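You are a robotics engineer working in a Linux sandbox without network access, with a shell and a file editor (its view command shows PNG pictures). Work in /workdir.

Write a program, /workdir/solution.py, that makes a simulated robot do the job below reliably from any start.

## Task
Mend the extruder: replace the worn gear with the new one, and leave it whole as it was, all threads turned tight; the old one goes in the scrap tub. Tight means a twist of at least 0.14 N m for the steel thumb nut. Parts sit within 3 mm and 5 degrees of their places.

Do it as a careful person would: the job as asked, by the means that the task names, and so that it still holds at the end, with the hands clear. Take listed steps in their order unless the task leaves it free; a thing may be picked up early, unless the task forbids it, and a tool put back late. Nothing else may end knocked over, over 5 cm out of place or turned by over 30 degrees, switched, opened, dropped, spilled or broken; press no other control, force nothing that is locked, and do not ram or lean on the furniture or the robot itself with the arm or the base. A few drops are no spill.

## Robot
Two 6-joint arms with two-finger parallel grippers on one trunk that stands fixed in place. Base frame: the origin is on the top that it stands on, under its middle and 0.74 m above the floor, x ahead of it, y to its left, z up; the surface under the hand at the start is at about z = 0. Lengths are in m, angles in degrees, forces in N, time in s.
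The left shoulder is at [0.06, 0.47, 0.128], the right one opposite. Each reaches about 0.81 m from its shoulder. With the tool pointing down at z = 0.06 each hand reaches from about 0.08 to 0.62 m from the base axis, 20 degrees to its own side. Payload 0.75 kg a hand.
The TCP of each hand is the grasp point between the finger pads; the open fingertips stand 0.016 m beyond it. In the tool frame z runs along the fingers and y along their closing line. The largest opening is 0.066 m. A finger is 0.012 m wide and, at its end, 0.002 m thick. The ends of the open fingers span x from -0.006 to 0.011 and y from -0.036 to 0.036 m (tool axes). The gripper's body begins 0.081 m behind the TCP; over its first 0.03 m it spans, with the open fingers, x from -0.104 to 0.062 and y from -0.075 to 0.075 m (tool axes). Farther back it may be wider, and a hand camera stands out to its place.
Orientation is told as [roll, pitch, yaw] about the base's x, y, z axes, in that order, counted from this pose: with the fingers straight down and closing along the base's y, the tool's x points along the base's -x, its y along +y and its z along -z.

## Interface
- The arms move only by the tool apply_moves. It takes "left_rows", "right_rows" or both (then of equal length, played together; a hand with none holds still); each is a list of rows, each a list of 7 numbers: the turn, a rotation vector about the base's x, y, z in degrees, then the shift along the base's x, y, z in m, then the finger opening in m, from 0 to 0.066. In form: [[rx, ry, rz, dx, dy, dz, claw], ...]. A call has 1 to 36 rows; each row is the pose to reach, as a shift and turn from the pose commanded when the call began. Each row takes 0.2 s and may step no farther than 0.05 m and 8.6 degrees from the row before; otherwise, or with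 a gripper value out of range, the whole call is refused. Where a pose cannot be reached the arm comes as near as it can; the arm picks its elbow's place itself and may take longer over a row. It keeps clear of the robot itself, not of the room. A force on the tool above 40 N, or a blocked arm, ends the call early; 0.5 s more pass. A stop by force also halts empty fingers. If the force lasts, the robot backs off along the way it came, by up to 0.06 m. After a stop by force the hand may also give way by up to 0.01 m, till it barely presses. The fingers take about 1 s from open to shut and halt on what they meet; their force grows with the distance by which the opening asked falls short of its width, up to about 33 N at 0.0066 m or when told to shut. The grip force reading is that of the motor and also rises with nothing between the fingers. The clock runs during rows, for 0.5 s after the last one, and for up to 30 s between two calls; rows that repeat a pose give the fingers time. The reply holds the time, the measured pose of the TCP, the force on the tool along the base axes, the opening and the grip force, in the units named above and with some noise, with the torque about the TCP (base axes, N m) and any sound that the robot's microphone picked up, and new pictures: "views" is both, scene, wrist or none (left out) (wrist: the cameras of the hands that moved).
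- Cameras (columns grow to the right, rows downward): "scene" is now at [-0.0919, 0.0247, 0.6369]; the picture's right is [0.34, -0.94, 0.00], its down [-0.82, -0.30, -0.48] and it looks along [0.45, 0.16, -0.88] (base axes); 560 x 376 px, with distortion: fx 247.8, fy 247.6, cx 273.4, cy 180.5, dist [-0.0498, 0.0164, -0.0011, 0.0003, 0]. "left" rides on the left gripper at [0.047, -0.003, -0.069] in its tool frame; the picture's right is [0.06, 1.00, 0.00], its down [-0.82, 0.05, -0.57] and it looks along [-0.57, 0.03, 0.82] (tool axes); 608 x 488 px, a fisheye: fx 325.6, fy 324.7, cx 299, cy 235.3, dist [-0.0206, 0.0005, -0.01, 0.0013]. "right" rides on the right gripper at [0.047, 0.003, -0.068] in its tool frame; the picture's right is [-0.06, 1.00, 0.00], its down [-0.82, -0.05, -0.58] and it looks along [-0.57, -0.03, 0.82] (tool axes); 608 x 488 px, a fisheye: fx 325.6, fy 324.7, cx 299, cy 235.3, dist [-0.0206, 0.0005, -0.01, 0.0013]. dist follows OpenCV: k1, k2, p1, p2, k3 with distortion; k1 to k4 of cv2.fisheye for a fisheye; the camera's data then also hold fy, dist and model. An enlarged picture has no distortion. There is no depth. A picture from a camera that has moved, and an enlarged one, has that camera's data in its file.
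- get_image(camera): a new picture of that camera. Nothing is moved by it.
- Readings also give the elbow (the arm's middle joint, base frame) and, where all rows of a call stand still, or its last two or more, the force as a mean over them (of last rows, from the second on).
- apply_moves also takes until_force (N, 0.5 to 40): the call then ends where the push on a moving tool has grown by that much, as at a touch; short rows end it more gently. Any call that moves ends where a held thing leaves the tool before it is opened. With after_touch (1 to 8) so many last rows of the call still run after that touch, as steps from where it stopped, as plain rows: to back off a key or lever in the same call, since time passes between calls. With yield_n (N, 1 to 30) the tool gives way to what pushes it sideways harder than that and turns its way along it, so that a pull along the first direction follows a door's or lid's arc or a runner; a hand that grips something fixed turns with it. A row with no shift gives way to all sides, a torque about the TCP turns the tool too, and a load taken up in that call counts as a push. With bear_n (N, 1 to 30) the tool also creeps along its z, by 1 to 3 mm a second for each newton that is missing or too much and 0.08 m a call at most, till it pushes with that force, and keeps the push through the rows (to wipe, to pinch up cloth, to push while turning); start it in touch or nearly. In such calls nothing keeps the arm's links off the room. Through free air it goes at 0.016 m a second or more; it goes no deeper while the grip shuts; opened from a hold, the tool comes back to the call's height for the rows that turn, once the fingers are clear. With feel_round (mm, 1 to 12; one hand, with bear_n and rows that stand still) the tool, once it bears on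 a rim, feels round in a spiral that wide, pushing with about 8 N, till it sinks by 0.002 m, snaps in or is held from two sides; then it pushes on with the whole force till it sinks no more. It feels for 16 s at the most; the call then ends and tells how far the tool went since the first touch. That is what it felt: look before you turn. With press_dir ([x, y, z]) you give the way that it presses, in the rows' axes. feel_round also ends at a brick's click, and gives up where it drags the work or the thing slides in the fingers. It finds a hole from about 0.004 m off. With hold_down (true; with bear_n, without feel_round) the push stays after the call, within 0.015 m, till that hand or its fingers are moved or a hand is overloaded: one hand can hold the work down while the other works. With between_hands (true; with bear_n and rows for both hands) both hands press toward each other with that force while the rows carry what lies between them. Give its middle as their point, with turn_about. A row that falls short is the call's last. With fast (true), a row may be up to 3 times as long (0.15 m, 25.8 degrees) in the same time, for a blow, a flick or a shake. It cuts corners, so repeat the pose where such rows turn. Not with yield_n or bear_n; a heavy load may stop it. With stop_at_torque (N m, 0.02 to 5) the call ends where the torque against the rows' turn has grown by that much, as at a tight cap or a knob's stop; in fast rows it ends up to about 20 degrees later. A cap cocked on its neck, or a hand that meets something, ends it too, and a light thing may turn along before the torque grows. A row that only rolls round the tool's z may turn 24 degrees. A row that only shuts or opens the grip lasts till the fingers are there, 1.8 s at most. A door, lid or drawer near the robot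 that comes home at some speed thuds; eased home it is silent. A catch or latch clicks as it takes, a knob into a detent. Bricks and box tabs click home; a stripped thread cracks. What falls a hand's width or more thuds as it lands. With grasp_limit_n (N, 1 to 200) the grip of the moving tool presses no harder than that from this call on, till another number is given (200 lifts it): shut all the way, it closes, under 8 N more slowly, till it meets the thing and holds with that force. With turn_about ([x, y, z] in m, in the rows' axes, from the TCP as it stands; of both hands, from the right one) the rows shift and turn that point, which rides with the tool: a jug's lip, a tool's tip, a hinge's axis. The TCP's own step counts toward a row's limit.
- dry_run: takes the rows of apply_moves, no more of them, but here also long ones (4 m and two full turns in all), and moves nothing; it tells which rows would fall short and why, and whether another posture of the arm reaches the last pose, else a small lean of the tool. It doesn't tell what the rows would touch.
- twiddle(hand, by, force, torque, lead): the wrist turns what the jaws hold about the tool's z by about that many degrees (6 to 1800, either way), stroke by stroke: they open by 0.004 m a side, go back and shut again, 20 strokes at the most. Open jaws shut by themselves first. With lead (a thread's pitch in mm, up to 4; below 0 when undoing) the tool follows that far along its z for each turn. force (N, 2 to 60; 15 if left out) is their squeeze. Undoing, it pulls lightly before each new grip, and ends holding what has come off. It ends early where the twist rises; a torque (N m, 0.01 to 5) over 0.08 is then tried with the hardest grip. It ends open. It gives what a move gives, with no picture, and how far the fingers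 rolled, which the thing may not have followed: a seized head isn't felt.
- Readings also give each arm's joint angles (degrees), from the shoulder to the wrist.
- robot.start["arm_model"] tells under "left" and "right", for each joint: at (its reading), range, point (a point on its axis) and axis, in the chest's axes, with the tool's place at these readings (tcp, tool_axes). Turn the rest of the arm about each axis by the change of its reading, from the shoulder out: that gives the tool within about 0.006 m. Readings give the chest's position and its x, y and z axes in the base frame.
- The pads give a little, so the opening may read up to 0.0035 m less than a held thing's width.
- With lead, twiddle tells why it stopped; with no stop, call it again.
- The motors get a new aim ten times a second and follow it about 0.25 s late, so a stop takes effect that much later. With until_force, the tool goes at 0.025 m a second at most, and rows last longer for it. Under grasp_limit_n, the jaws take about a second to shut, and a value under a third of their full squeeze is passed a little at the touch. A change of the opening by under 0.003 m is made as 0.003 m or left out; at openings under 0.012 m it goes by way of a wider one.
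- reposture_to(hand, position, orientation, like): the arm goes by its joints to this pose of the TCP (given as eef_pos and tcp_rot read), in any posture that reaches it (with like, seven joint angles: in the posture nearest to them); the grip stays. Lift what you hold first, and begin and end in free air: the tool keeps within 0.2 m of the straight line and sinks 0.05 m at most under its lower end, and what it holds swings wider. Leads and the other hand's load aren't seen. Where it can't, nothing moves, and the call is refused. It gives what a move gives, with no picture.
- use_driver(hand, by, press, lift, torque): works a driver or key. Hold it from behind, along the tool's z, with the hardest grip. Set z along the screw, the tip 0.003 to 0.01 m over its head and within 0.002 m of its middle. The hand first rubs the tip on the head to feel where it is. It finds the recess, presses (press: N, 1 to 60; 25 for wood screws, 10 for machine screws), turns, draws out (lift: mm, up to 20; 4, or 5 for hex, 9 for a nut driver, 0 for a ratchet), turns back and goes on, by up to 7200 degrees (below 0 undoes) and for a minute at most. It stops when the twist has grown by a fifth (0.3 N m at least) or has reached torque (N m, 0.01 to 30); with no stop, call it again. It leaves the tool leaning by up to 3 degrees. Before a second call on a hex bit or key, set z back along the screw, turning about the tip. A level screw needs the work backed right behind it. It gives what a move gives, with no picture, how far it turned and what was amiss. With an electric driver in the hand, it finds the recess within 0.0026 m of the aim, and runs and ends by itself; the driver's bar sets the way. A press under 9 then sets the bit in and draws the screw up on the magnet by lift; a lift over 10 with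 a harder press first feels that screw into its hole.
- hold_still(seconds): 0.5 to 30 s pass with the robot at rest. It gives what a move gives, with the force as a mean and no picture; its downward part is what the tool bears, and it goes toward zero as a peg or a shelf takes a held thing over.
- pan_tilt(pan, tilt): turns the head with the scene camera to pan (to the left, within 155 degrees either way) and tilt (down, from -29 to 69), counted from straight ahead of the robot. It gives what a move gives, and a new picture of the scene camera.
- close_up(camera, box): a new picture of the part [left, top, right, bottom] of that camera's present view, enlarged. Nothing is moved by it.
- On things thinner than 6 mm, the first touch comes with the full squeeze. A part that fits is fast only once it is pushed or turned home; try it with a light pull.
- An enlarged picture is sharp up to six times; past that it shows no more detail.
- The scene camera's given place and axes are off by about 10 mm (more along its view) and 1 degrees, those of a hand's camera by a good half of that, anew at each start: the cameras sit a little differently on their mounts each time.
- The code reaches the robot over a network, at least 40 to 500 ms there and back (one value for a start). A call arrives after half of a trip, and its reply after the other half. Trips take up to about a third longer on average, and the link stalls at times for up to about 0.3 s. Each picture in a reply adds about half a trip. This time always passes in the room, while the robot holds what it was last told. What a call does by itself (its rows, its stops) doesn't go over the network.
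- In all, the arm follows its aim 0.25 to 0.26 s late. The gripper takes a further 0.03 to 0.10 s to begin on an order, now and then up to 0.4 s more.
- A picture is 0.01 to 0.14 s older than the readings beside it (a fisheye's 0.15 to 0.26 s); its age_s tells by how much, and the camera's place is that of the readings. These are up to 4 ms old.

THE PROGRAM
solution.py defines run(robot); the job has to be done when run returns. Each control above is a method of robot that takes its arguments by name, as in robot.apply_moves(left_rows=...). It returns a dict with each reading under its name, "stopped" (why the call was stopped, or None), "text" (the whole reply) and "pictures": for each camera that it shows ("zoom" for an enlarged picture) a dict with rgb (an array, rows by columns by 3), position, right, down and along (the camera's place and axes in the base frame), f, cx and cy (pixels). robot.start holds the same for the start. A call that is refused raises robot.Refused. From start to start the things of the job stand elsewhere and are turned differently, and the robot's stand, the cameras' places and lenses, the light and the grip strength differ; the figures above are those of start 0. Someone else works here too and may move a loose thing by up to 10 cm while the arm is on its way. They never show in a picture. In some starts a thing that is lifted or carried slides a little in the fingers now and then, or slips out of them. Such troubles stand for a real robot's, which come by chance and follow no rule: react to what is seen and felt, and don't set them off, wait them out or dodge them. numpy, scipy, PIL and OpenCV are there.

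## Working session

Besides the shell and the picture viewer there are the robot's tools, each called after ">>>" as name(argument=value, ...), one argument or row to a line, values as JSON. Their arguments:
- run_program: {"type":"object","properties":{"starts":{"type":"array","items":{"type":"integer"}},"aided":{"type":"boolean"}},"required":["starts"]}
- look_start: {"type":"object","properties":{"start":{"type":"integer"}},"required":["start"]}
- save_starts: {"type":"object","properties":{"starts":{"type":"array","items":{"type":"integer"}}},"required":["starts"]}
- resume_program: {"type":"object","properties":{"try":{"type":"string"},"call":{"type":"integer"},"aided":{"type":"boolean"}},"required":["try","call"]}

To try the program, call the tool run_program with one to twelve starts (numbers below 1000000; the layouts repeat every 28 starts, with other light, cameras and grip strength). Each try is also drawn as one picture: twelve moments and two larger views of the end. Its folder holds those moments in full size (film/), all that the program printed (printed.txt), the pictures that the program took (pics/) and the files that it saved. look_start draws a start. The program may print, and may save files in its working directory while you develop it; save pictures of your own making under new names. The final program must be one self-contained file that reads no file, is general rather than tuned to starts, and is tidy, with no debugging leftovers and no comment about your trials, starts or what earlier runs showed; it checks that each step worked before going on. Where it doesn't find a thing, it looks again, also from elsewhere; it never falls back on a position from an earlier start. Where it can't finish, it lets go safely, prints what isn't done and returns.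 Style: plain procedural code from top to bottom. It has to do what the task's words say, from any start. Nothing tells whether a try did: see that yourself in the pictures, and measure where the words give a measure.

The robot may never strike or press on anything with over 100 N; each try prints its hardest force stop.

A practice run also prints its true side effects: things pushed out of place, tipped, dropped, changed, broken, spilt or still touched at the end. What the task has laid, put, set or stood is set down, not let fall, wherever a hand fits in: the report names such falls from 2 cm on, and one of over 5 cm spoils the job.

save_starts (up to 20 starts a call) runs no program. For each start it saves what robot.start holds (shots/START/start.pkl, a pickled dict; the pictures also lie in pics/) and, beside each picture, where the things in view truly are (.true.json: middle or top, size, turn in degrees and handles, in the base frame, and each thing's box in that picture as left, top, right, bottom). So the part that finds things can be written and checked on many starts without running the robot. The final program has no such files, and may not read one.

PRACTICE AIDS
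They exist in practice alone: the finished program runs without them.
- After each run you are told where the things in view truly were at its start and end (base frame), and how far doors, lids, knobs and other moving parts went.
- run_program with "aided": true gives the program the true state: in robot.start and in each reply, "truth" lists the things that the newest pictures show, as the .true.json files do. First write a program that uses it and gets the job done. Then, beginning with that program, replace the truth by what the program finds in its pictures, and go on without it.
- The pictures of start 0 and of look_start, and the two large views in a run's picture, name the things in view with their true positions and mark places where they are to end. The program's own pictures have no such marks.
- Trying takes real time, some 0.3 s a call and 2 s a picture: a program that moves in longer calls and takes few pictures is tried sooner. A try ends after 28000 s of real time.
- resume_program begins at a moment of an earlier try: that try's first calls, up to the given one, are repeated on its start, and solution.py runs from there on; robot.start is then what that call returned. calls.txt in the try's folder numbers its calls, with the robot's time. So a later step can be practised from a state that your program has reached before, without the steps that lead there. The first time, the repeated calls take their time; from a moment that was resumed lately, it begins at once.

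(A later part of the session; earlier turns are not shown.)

```bash
cd /workdir && python3 sm.py 056 8; grep -v "  fit" runs/056_start222/log.txt | sed -n '/take_off bridge/,$p' | cut -c1-200 | head -70; ls runs/056_start222 | grep -E "k02[0-9]" | head -50
```

```text
== 056_start188 937 1407 END real 1312 grip ['20.9'] past ['26>34 n10', '20>28 n9']
  thread 0 0 0 0 0 seat 0.5 -0.2 0.8 -0.6 -0.8 put 0.3 1.3 0.3 1.2 0.5 maxF 23.4
== 056_start206 890 1317 END real 1266 grip ['21.2'] past ['21>28 n9', '20>28 n8']
  thread 0 0 0 0 0 seat 8.8 0.4 -1.1 0.3 -0.5 -1.4 put -1.9 -0.6 0.4 0.0 0.1 maxF 20.7
== 056_start218 1071 1535 END real 1453 grip ['25.0'] past ['21>32 n8', '23>34 n8']
  thread 0 0 0 0 0 seat 0.5 0.9 0.0 -0.6 -0.1 put -0.1 -1.2 -0.2 0.4 0.3 -4.0 maxF 18.5
   353 509 TROUBLE scrap worn gear RuntimeError('the worn gear has been moved') T(102 -154 14 y-30.0 t0)
   378 557 TROUBLE scrap worn gear RuntimeError('the fingers met something on the way to the worn gear') T(102 -154 14 y-30.0 t0)
== 056_start219 889 1273 END real 1236 grip ['33.0'] past ['29>39 n8', '26>38 n8']
  thread 0 0 0 0 0 seat 0.5 0.7 1.8 0.8 0.2 put 1.3 -0.5 -0.0 0.9 1.5 maxF 20.6
   388 549 TROUBLE mount bearing RuntimeError('the bearing has been moved') T(-66 -172 4 y-69.0 t0)
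== 056_start220 885 1402 END real 1300 grip ['33.3'] past ['28>40 n8', '32>42 n8']
  thread 0 0 0 0 0 seat 1.3 0.6 0.3 -0.7 -0.3 put 0.0 0.4 0.8 1.0 1.7 maxF 19.3
== 056_start221 891 1356 END real 1246 grip ['20.5'] past ['22>28 n8', '15>23 n8']
  thread 0 0 0 0 0 seat 8.8 -0.1 -0.7 0.3 -1.0 -1.7 put 0.6 -0.4 0.4 -0.4 -0.0 maxF 15.5
   633 983   TEXT ['stopped in row 11 (right hand): the held thing left the tool']
== 056_start222 690 863 END real 861 grip ['31.2'] past []
  thread seat put 0.1 -0.2 maxF 15.7
   250 392   TEXT ['stopped in row 8 (right hand): the held thing left the tool']
   250 394 TROUBLE take_off bridge RuntimeError('stopped in row 8 (right hand): the held thing left the tool') T(138 -54 11 y-86.0 t180)
   317 466 TROUBLE take_off bridge RuntimeError('the bridge was not found') T(138 -54 11 y-86.0 t180)
   378 531 TROUBLE take_off bridge RuntimeError('the bridge was not found') T(138 -54 11 y-86.0 t180)
   439 596 TROUBLE take_off bridge RuntimeError('the bridge was not found') T(138 -54 11 y-86.0 t180)
   500 660 TROUBLE take_off bridge RuntimeError('the bridge was not found') T(138 -54 11 y-86.0 t180)
   561 725 TROUBLE take_off bridge RuntimeError('the bridge was not found') T(138 -54 11 y-86.0 t180)
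   622 790 TROUBLE take_off bridge RuntimeError('the bridge was not found') T(138 -54 11 y-86.0 t180)
   9 notes
== 056_start223 931 1438 END real 1311 grip ['21.9'] past ['27>31 n8', '28>33 n13']
  thread 0 0 0 0 0 seat 0.8 -0.6 0.4 -0.7 -0.6 put -0.2 0.1 0.3 1.5 -0.8 maxF 15.6
== 056_start224 900 1566 END real 1382 grip ['23.9'] past ['22>34 n8', '23>33 n8']
  thread 0 0 0 0 0 seat 7.8 -0.7 -0.3 0.7 -0.8 -0.4 put -0.0 0.6 -0.0 0.4 3.3 maxF 22.3
== 056_start225 892 1574 END real 1462 grip ['22.3'] past ['24>31 n8', '25>31 n8']
  thread 0 0 0 0 0 seat 8.5 -0.4 0.3 0.2 -0.7 -0.6 put 0.2 -1.4 -0.5 -0.4 2.9 maxF 17.1
== 056_start226 883 1514 END real 1379 grip ['33.3'] past ['21>33 n8', '25>35 n8']
  thread 0 0 0 0 0 seat 9.3 0.4 0.5 0.5 -0.8 -0.7 put 0.7 1.6 0.9 1.2 -0.9 maxF 18.2
== 056_start227 902 1517 END real 1337 grip ['28.0'] past ['31>41 n8', '26>37 n8']
  thread 0 0 0 0 0 seat 0.6 0.4 0.6 -0.2 -0.1 put -0.0 1.1 0.7 1.6 -0.6 maxF 17.6
232 365 ==== STAGE take_off bridge real 351
233 365 choose right (98.6 -8.7 104.0 y89.6 t0.0) roll 4 cost -14.9 8
237 372 bearings right 411 0.85 change [ 0.26  0.06 -0.2  -0.98 -0.03 -0.33]
237 372 look bridge (98.6 -11.4 85.2 y-0.4 t0.2) T(95 -20 90 y-90.0 t0)
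238 376   approach [ 0.8   0.04 -0.58 -0.21  1.62 -0.63]
239 376 bearings right 474 0.92 change [ 0.19 -0.08 -0.27 -0.02 -0.67  0.37]
239 376 look bridge (98.6 -11.6 85.1 y-0.4 t0.1) T(95 -20 90 y-90.0 t0)
240 379   approach [ 0.8   0.15 -0.31 -0.8   0.99  0.1 ]
241 382   approach [ 0.72  0.15 -0.   -0.2  -0.51  0.5 ]
242 383   lower [ 98.9  -8.9 111.1] [0.1 0.9 2.6] [-0.2, 0.9, 4.9]
243 384   lower [ 98.8  -9.4 105.6] [0.2 1.4 3.1] [-0.1, 1.7, 4.0]
244 385   lower [ 98.8  -9.4 104.1] [0.2 1.4 3.1] [0.0, -1.9, 3.8]
245 386 gripped bridge 23.2 [-0.9 -0.2 -0.1  0.2 -0.4 -1. ] 30.9
247 389 choose right (-39.8 -177.9 18.0 y89.9 t1.0) roll -19 cost -29.6 8
250 392   TEXT ['stopped in row 8 (right hand): the held thing left the tool; the commanded pose is now the measured one']
250 394 TROUBLE take_off bridge RuntimeError('stopped in row 8 (right hand): the held thing left the tool; the commanded pose is now the measured one') T(138 -54 11 y-86.0 t180)
259 404 tub (98.0 256.0 30.0 y-0.0 t0.0) T(95 250 4 y-90.0 tNone) (95 250 15 y-90.0 t0)
259 404 leaflet (246.7 82.5 0.0 y-1.1 t0.0) 150 T(239 68 142 y-91.0 t0)
265 404 search seek_from_head bridge None T(138 -54 11 y-86.0 t180)
292 441 mount left 129 0.52 [ 0.28 -0.48  0.29  7.11 -1.8   1.24]
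292 441 bearings left 108 0.3 change [ 0.28 -1.31 -5.05 12.5   0.87 -4.42]
295 445 bearings left 256 0.75 change [-0.18 -5.6  -5.39  8.45  1.83 -2.95]
317 466 search seek_from_hands bridge None T(138 -54 11 y-86.0 t180)
317 466 TROUBLE take_off bridge RuntimeError('the bridge was not found') T(138 -54 11 y-86.0 t180)
326 475 tub (98.0 256.0 30.0 y-0.0 t0.0) T(95 250 4 y-90.0 tNone) (95 250 15 y-90.0 t0)
326 475 leaflet (246.6 80.5 0.0 y-1.1 t0.0) 149 T(239 68 142 y-91.0 t0)
332 475 search seek_from_head bridge None T(138 -54 11 y-86.0 t180)
378 531 search seek_from_hands bridge None T(138 -54 11 y-86.0 t180)
378 531 TROUBLE take_off bridge RuntimeError('the bridge was not found') T(138 -54 11 y-86.0 t180)
387 540 tub (98.0 256.0 30.0 y-0.0 t0.0) T(95 250 4 y-90.0 tNone) (95 250 15 y-90.0 t0)
387 540 leaflet (246.7 82.5 0.0 y-1.1 t0.0) 149 T(239 68 142 y-91.0 t0)
393 540 search seek_from_head bridge None T(138 -54 11 y-86.0 t180)
439 596 search seek_from_hands bridge None T(138 -54 11 y-86.0 t180)
439 596 TROUBLE take_off bridge RuntimeError('the bridge was not found') T(138 -54 11 y-86.0 t180)
448 604 tub (98.6 255.9 30.0 y-0.7 t0.0) T(95 250 4 y-90.0 tNone) (95 250 15 y-90.0 t0)
448 604 leaflet (246.6 80.5 0.0 y-1.1 t0.0) 149 T(239 68 142 y-91.0 t0)
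454 604 search seek_from_head bridge None T(138 -54 11 y-86.0 t180)
500 660 search seek_from_hands bridge None T(138 -54 11 y-86.0 t180)
500 660 TROUBLE take_off bridge RuntimeError('the bridge was not found') T(138 -54 11 y-86.0 t180)
509 669 tub (98.6 255.9 30.0 y-0.7 t0.0) T(95 250 4 y-90.0 tNone) (95 250 15 y-90.0 t0)
509 669 leaflet (246.6 80.5 0.0 y-1.1 t0.0) 148 T(239 68 142 y-91.0 t0)
515 669 search seek_from_head bridge None T(138 -54 11 y-86.0 t180)
561 725 search seek_from_hands bridge None T(138 -54 11 y-86.0 t180)
561 725 TROUBLE take_off bridge RuntimeError('the bridge was not found') T(138 -54 11 y-86.0 t180)
570 734 tub (98.0 256.0 30.0 y-0.0 t0.0) T(95 250 4 y-90.0 tNone) (95 250 15 y-90.0 t0)
570 734 leaflet (246.6 80.5 0.0 y-1.1 t0.0) 148 T(239 68 142 y-91.0 t0)
576 734 search seek_from_head bridge None T(138 -54 11 y-86.0 t180)
622 790 search seek_from_hands bridge None T(138 -54 11 y-86.0 t180)
622 790 TROUBLE take_off bridge RuntimeError('the bridge was not found') T(138 -54 11 y-86.0 t180)
631 799 tub (98.0 256.0 30.0 y-0.0 t0.0) T(95 250 4 y-90.0 tNone) (95 250 15 y-90.0 t0)
631 799 leaflet (246.7 82.5 0.0 y-1.1 t0.0) 150 T(239 68 142 y-91.0 t0)
637 799 search seek_from_head bridge None T(138 -54 11 y-86.0 t180)
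683 854 search seek_from_hands bridge None T(138 -54 11 y-86.0 t180)
683 854 TROUBLE take_off bridge RuntimeError('the bridge was not found') T(138 -54 11 y-86.0 t180)
683 854 ==== STAGE withdraw hands real 856
690 863 END real 861
k0200_bearings.jpg
k0200_part.jpg
k0200_right.pkl
k0204_bearings.jpg
k0204_part.jpg
k0204_right.pkl
k0206_bearings.jpg
k0206_part.jpg
k0206_right.pkl
k0217_held.jpg
k0217_right.pkl
k0232_part.jpg
k0232_right.pkl
k0237_bearings.jpg
k0237_part.jpg
k0237_right.pkl
k0239_bearings.jpg
k0239_part.jpg
k0239_right.pkl
k0258_scene.pkl
k0259_map.jpg
k0259_scene.pkl
k0260_scene.pkl
k0261_scene.pkl
k0262_scene.pkl
k0263_scene.pkl
k0264_scene.pkl
k0265_scene.pkl
k0268_right.pkl
k0272_right.pkl
k0275_right.pkl
k0278_right.pkl
k0281_right.pkl
k0284_right.pkl
k0287_right.pkl
k0292_bearings.jpg
k0292_left.pkl
k0295_bearings.jpg
k0295_left.pkl
k0298_left.pkl
```

View /workdir/runs/056_start222/film.png

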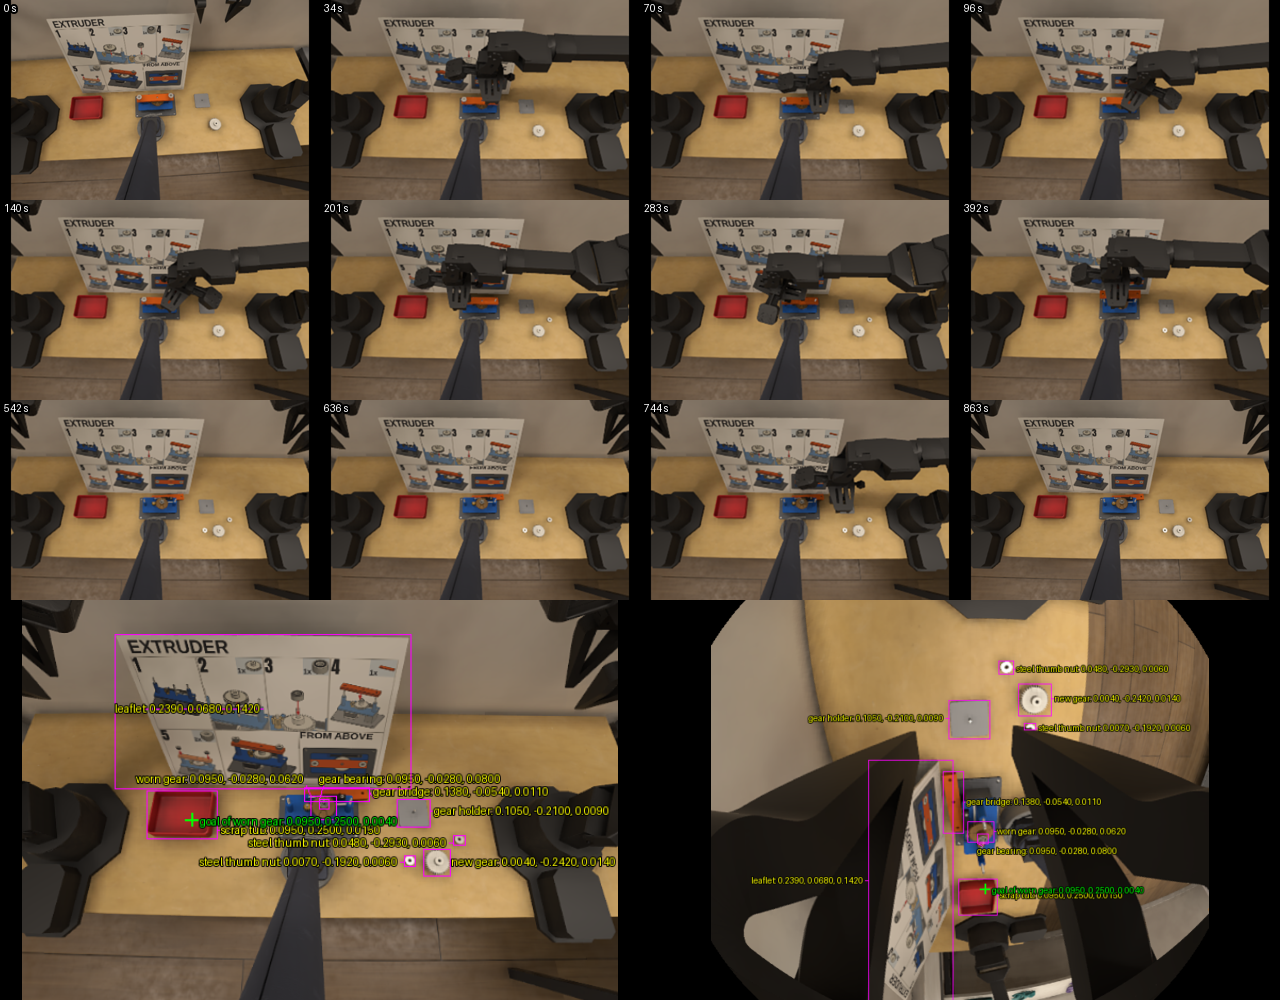

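```bash
cd /workdir && for d in runs/0[2-5][0-9]_*; do [ -f $d/log.txt ] || continue; case $d in runs/04[0-6]*|runs/039*) continue;; esac; grep -E "TROUBLE.*(left the tool|missed)|TEXT.*thud" $d/log.txt | sed "s/; the commanded pose is now the measured one//; s/^/${d:5} /" | cut -c1-200; done; ls -d runs/0[2-5][0-9]_* | wc -l
```

```text
028_start32 119 268 TROUBLE unscrew left nut stopped in row 10 (right hand): the held thing left the tool T(95 34 106 y-124.0 t12) (-29 -150 6 y-88.0 t0)
028_start32 136 296 TROUBLE unscrew left nut stopped in row 14 (right hand): the held thing left the tool T(95 34 106 y148.0 t0) (-29 -150 6 y-88.0 t0)
028_start39 466 785 TROUBLE screw_down right nut stopped in row 12 (right hand): the held thing left the tool T(-26 -141 6 y149.0 t0) (95 -174 101 y45.0 t0)
028_start39 479 809 TROUBLE screw_down right nut stopped in row 12 (right hand): the held thing left the tool T(-26 -141 6 y149.0 t0) (95 -174 101 y43.0 t0)
028_start39 504 852 TROUBLE screw_down right nut stopped in row 13 (right hand): the held thing left the tool T(-26 -141 6 y149.0 t0) (95 -174 101 y38.0 t0)
028_start39 556 934 TROUBLE screw_down right nut stopped in row 13 (right hand): the held thing left the tool T(-26 -141 6 y149.0 t0) (95 -174 101 y37.0 t0)
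030_start45 156 295   TEXT ['heard: thud']
032_start85 80 132 TROUBLE take_off right nut stopped in row 7 (right hand): the held thing left the tool T(95 -66 101 y-90.0 t0) (95 -174 105 y79.0 t0)
034_start115 161 283 TROUBLE take_off left nut stopped in row 7 (right hand): the held thing left the tool T(95 34 105 y-144.0 t0) (-42 -225 6 y-12.0 t0)
034_start115 532 851 TROUBLE mount bridge stopped in row 7 (right hand): the held thing left the tool T(201 -270 5 y-92.0 t180)
034_start121 81 162 TROUBLE take_off right nut stopped in row 8 (right hand): the held thing left the tool T(95 -66 101 y-90.0 t0) (95 -174 105 y170.0 t0)
034_start139 79 141 TROUBLE take_off right nut stopped in row 7 (right hand): the held thing left the tool T(95 -66 101 y-90.0 t0) (95 -174 105 y-169.0 t0)
036_start141 83 167 TROUBLE take_off right nut stopped in row 8 (right hand): the held thing left the tool T(95 -66 101 y-90.0 t0) (95 -174 105 y-147.0 t0)
047_start162 273 450 TROUBLE scrap worn gear stopped in row 8 (left hand): the held thing left the tool T(95 -28 62 y-91.0 t0)
055_start210 428 725   TEXT ['heard: thud', 'stopped in row 10 (right hand): the held thing left the tool']
055_start210 428 728 TROUBLE mount bridge RuntimeError('stopped in row 10 (right hand): the held thing left the tool') T(25 -229 5 y-75.0 t0)
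055_start211 448 698 TROUBLE mount bridge RuntimeError('stopped in row 8 (right hand): the held thing left the tool') T(30 -97 5 y-91.0 t0)
056_start222 250 394 TROUBLE take_off bridge RuntimeError('stopped in row 8 (right hand): the held thing left the tool') T(138 -54 11 y-86.0 t180)
169
```

```bash
cd /workdir && cat stress.py; python3 sm.py 040 12 | grep -E "==|TROUBLE" | cut -c1-170; grep -h "DROP\|drop" runs/040_*/log.txt | cut -c1-160
```

```text
def main(robot):
    global send, STEPS
    STEPS = STEPS[:-3]
    rng = np.random.default_rng(int(abs(sum(robot.start['left_joint angles']) * 1000 + 77777 * robot.start['right_eef_pos'][0])) + SEED)
    plain = send
    left = [3]
    def send(robot, hand, commands, width=None, torque=None):
        arm = ARM[hand]
        part = arm['holds']
        if part and left[0] and width is None and len(commands) > 2 and rng.random() < .07:
            left[0] -= 1
            commands = commands[:rng.integers(2, len(commands) + 1)]
            plain(robot, hand, commands)
            log('DROP', part, brief(tool(hand) @ arm['grip']))
            plain(robot, hand, [arm['aim']], SHAPE[part]['width'] + 12)
            plain(robot, hand, [arm['aim']], 0)
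            raise RuntimeError('the held thing left the tool')
        return plain(robot, hand, commands, width, torque)
    real_run(robot)
== 040_start150 746 1002 END real 824 grip ['32.6'] past []
   235 373 TROUBLE take_off bearing the held thing left the tool T(95 -128 80 y-88.0 t0)
   327 505 TROUBLE mount new gear the new gear is not where it was T(-61 -300 14 y-83.0 t0)
   375 596 TROUBLE mount new gear the held thing left the tool T(-426 -183 -703 y99.0 t104)
   439 667 TROUBLE mount new gear the new gear was not found T(-1301 -1788 -716 y63.0 t90)
   499 733 TROUBLE mount new gear the new gear was not found T(-1301 -1788 -716 y63.0 t90)
   559 798 TROUBLE mount new gear the new gear was not found T(-1301 -1788 -716 y63.0 t90)
   619 863 TROUBLE mount new gear the new gear was not found T(-1301 -1788 -716 y63.0 t90)
   679 928 TROUBLE mount new gear the new gear was not found T(-1301 -1788 -716 y63.0 t90)
   739 993 TROUBLE mount new gear the new gear was not found T(-1301 -1788 -716 y63.0 t90)
== 040_start151 895 1293 END real 1043 grip ['33.0'] past []
   464 786 TROUBLE screw_on right nut the held thing left the tool T(36 -221 6 y-69.0 t0) (94 -175 108 y-142.0 t28)
   528 862 TROUBLE screw_on right nut the right nut was not found T(36 -221 6 y-69.0 t0) (94 -175 108 y-142.0 t28)
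   588 932 TROUBLE screw_on right nut the right nut was not found T(36 -221 6 y-69.0 t0) (94 -175 108 y-142.0 t28)
   648 1002 TROUBLE screw_on right nut the right nut was not found T(36 -221 6 y-69.0 t0) (94 -175 108 y-142.0 t28)
   708 1072 TROUBLE screw_on right nut the right nut was not found T(36 -221 6 y-69.0 t0) (94 -175 108 y-142.0 t28)
   768 1142 TROUBLE screw_on right nut the right nut was not found T(36 -221 6 y-69.0 t0) (94 -175 108 y-142.0 t28)
   828 1212 TROUBLE screw_on right nut the right nut was not found T(36 -221 6 y-69.0 t0) (94 -175 108 y-142.0 t28)
   888 1284 TROUBLE screw_on right nut the right nut was not found T(36 -221 6 y-69.0 t0) (94 -175 108 y-142.0 t28)
== 040_start152 740 1259 END real 957 grip ['33.0'] past []
   85 158 TROUBLE take_off right nut the held thing left the tool T(95 34 101 y-90.0 t0) (95 -74 106 y-149.0 t0)
   90 164 TROUBLE take_off right nut the held thing left the tool T(95 34 101 y-90.0 t0) (95 -74 106 y-147.0 t0)
   149 239 TROUBLE take_off right nut stopped in row 7 (left hand): the held thing left the tool T(95 34 101 y-90.0 t0) (95 -74 105 y147.0 t0)
   330 533 TROUBLE take_off bridge the held thing left the tool T(95 -20 90 y-90.0 t0)
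== 040_start153 650 1156 END real 826 grip ['25.3'] past []
   262 484 TROUBLE scrap worn gear the arm fell short T(95 -128 62 y-90.0 t0)
   425 758 TROUBLE mount bridge the fingers missed the bridge T(7 -169 5 y-90.0 t0)
   439 782 TROUBLE mount bridge the bridge has been moved T(7 -169 5 y-90.0 t0)
   595 1065 TROUBLE screw_on left nut the held thing left the tool T(-10 -128 6 y71.0 t180) (95 -174 101 y-172.0 t0)
   632 1132 TROUBLE screw_on left nut the held thing left the tool T(95 -66 101 y33.0 t180) (95 -174 101 y-172.0 t0)
== 040_start154 765 1004 END real 832 grip ['33.4'] past []
   334 545 TROUBLE mount new gear the held thing left the tool T(305 -72 -725 y50.0 t22)
   398 613 TROUBLE mount new gear the new gear was not found T(307 -78 -726 y22.0 t0)
   458 677 TROUBLE mount new gear the new gear was not found T(307 -78 -726 y22.0 t0)
   518 742 TROUBLE mount new gear the new gear was not found T(307 -78 -726 y22.0 t0)
   578 805 TROUBLE mount new gear the new gear was not found T(307 -78 -726 y22.0 t0)
   638 869 TROUBLE mount new gear the new gear was not found T(307 -78 -726 y22.0 t0)
   698 932 TROUBLE mount new gear the new gear was not found T(307 -78 -726 y22.0 t0)
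   758 995 TROUBLE mount new gear the new gear was not found T(307 -78 -726 y22.0 t0)
== 040_start156 666 791 END real 647 grip ['33.1'] past []
   283 481 TROUBLE scrap worn gear the held thing left the tool T(95 -28 62 y-90.0 t0)
   421 669 TROUBLE mount bearing the held thing left the tool T(27 -223 4 y-91.0 t0)
   486 780 TROUBLE mount bridge the bridge is not where it was T(7 -364 5 y-90.0 t0)
   522 791 TROUBLE mount bridge no hand gets there T(7 -364 5 y-90.0 t0)
   546 791 TROUBLE mount bridge no hand gets there T(7 -364 5 y-90.0 t0)
   570 791 TROUBLE mount bridge no hand gets there T(7 -364 5 y-90.0 t0)
   594 791 TROUBLE mount bridge no hand gets there T(7 -364 5 y-90.0 t0)
   618 791 TROUBLE mount bridge no hand gets there T(7 -364 5 y-90.0 t0)
   642 791 TROUBLE mount bridge no hand gets there T(7 -364 5 y-90.0 t0)
   666 791 TROUBLE mount bridge no hand gets there T(7 -364 5 y-90.0 t0)
== 040_start157 773 1213 END real 938 grip ['33.3'] past []
   499 691 TROUBLE mount bearing the held thing left the tool T(9 -246 4 y-98.0 t0)
== 040_start158 656 1070 END real 802 grip ['32.6'] past []
   374 594 TROUBLE mount bearing the held thing left the tool T(6 -226 4 y-144.0 t0)
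== 040_start159 5423 1403 END real 3208 grip ['30.8'] past []
   182 354 TROUBLE take_off left nut the held thing left the tool T(96 32 108 y-144.0 t32) (88 -279 6 y-152.0 t0)
   251 446 TROUBLE take_off left nut the left nut was not found T(96 32 108 y-144.0 t32) (88 -279 6 y-152.0 t0)
   452 771 TROUBLE mount bearing the held thing left the tool T(90 -218 9 y-131.0 t0)
   523 885 TROUBLE mount bridge the held thing left the tool T(157 -332 5 y-91.0 t0)
   644 1119 TROUBLE mount bridge the bridge does not go onto its pin T(95 -15 112 y-90.0 t2)
   1377 1403 TROUBLE screw_on left nut no hand gets there T(153 -434 89 y-136.0 t49) (95 -74 101 y-167.0 t0)
   1955 1403 TROUBLE screw_on left nut no hand gets there T(153 -434 89 y-136.0 t49) (95 -74 101 y-167.0 t0)
   2533 1403 TROUBLE screw_on left nut no hand gets there T(153 -434 89 y-136.0 t49) (95 -74 101 y-167.0 t0)
   3111 1403 TROUBLE screw_on left nut no hand gets there T(153 -434 89 y-136.0 t49) (95 -74 101 y-167.0 t0)
   3689 1403 TROUBLE screw_on left nut no hand gets there T(153 -434 89 y-136.0 t49) (95 -74 101 y-167.0 t0)
233 371 DROP bearing (90.9 -130.0 81.1 y-0.5 t0.7)
373 594 DROP new gear (89.9 -132.1 122.6 y-38.0 t0.7)
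462 784 DROP right nut (99.6 -175.2 122.9 y11.0 t0.7)
83 155 DROP right nut (105.1 -74.1 107.1 y-0.2 t0.9)
88 161 DROP right nut (105.0 -74.8 122.8 y-0.2 t1.6)
328 530 DROP bridge (105.9 -19.0 87.7 y-0.3 t0.4)
593 1062 DROP left nut (69.5 -102.2 151.8 y17.4 t0.9)
630 1130 DROP left nut (88.5 -52.4 112.5 y-30.8 t0.5)
332 542 DROP new gear (85.3 -137.0 117.0 y32.2 t1.3)
281 479 DROP worn gear (82.0 -34.8 55.5 y0.1 t0.7)
419 667 DROP bearing (10.8 -225.2 102.2 y-0.1 t1.0)
497 688 DROP bearing (10.7 -243.7 114.8 y-0.9 t1.3)
372 592 DROP bearing (78.9 -77.4 113.2 y-7.7 t2.2)
180 351 DROP left nut (84.7 47.7 135.8 y0.9 t0.9)
450 768 DROP bearing (79.8 -202.9 148.9 y-29.1 t0.9)
521 882 DROP bridge (149.4 -315.9 10.2 y0.0 t1.2)
```

```bash
cd /workdir && ls && wc -l sol.py dev.py
```

```text
__pycache__
arm0.py
ba.py
ba0.py
build.sh
dev.py
ed.py
final_a.py
lib0.py
main.py
mk.py
mod0.py
mont.py
pics
runs
shots
slides.py
sm.py
sol.py
sol_028.py
sol_040.py
sol_051.py
solution.py
start0
stress.py
t1.py
t2.py
t3.py
t4.py
t5.py
t6.py
t7.py
t8.py
t9.py
tab.py
tmp
vis.py
 1429 sol.py
   74 dev.py
 1503 total
```

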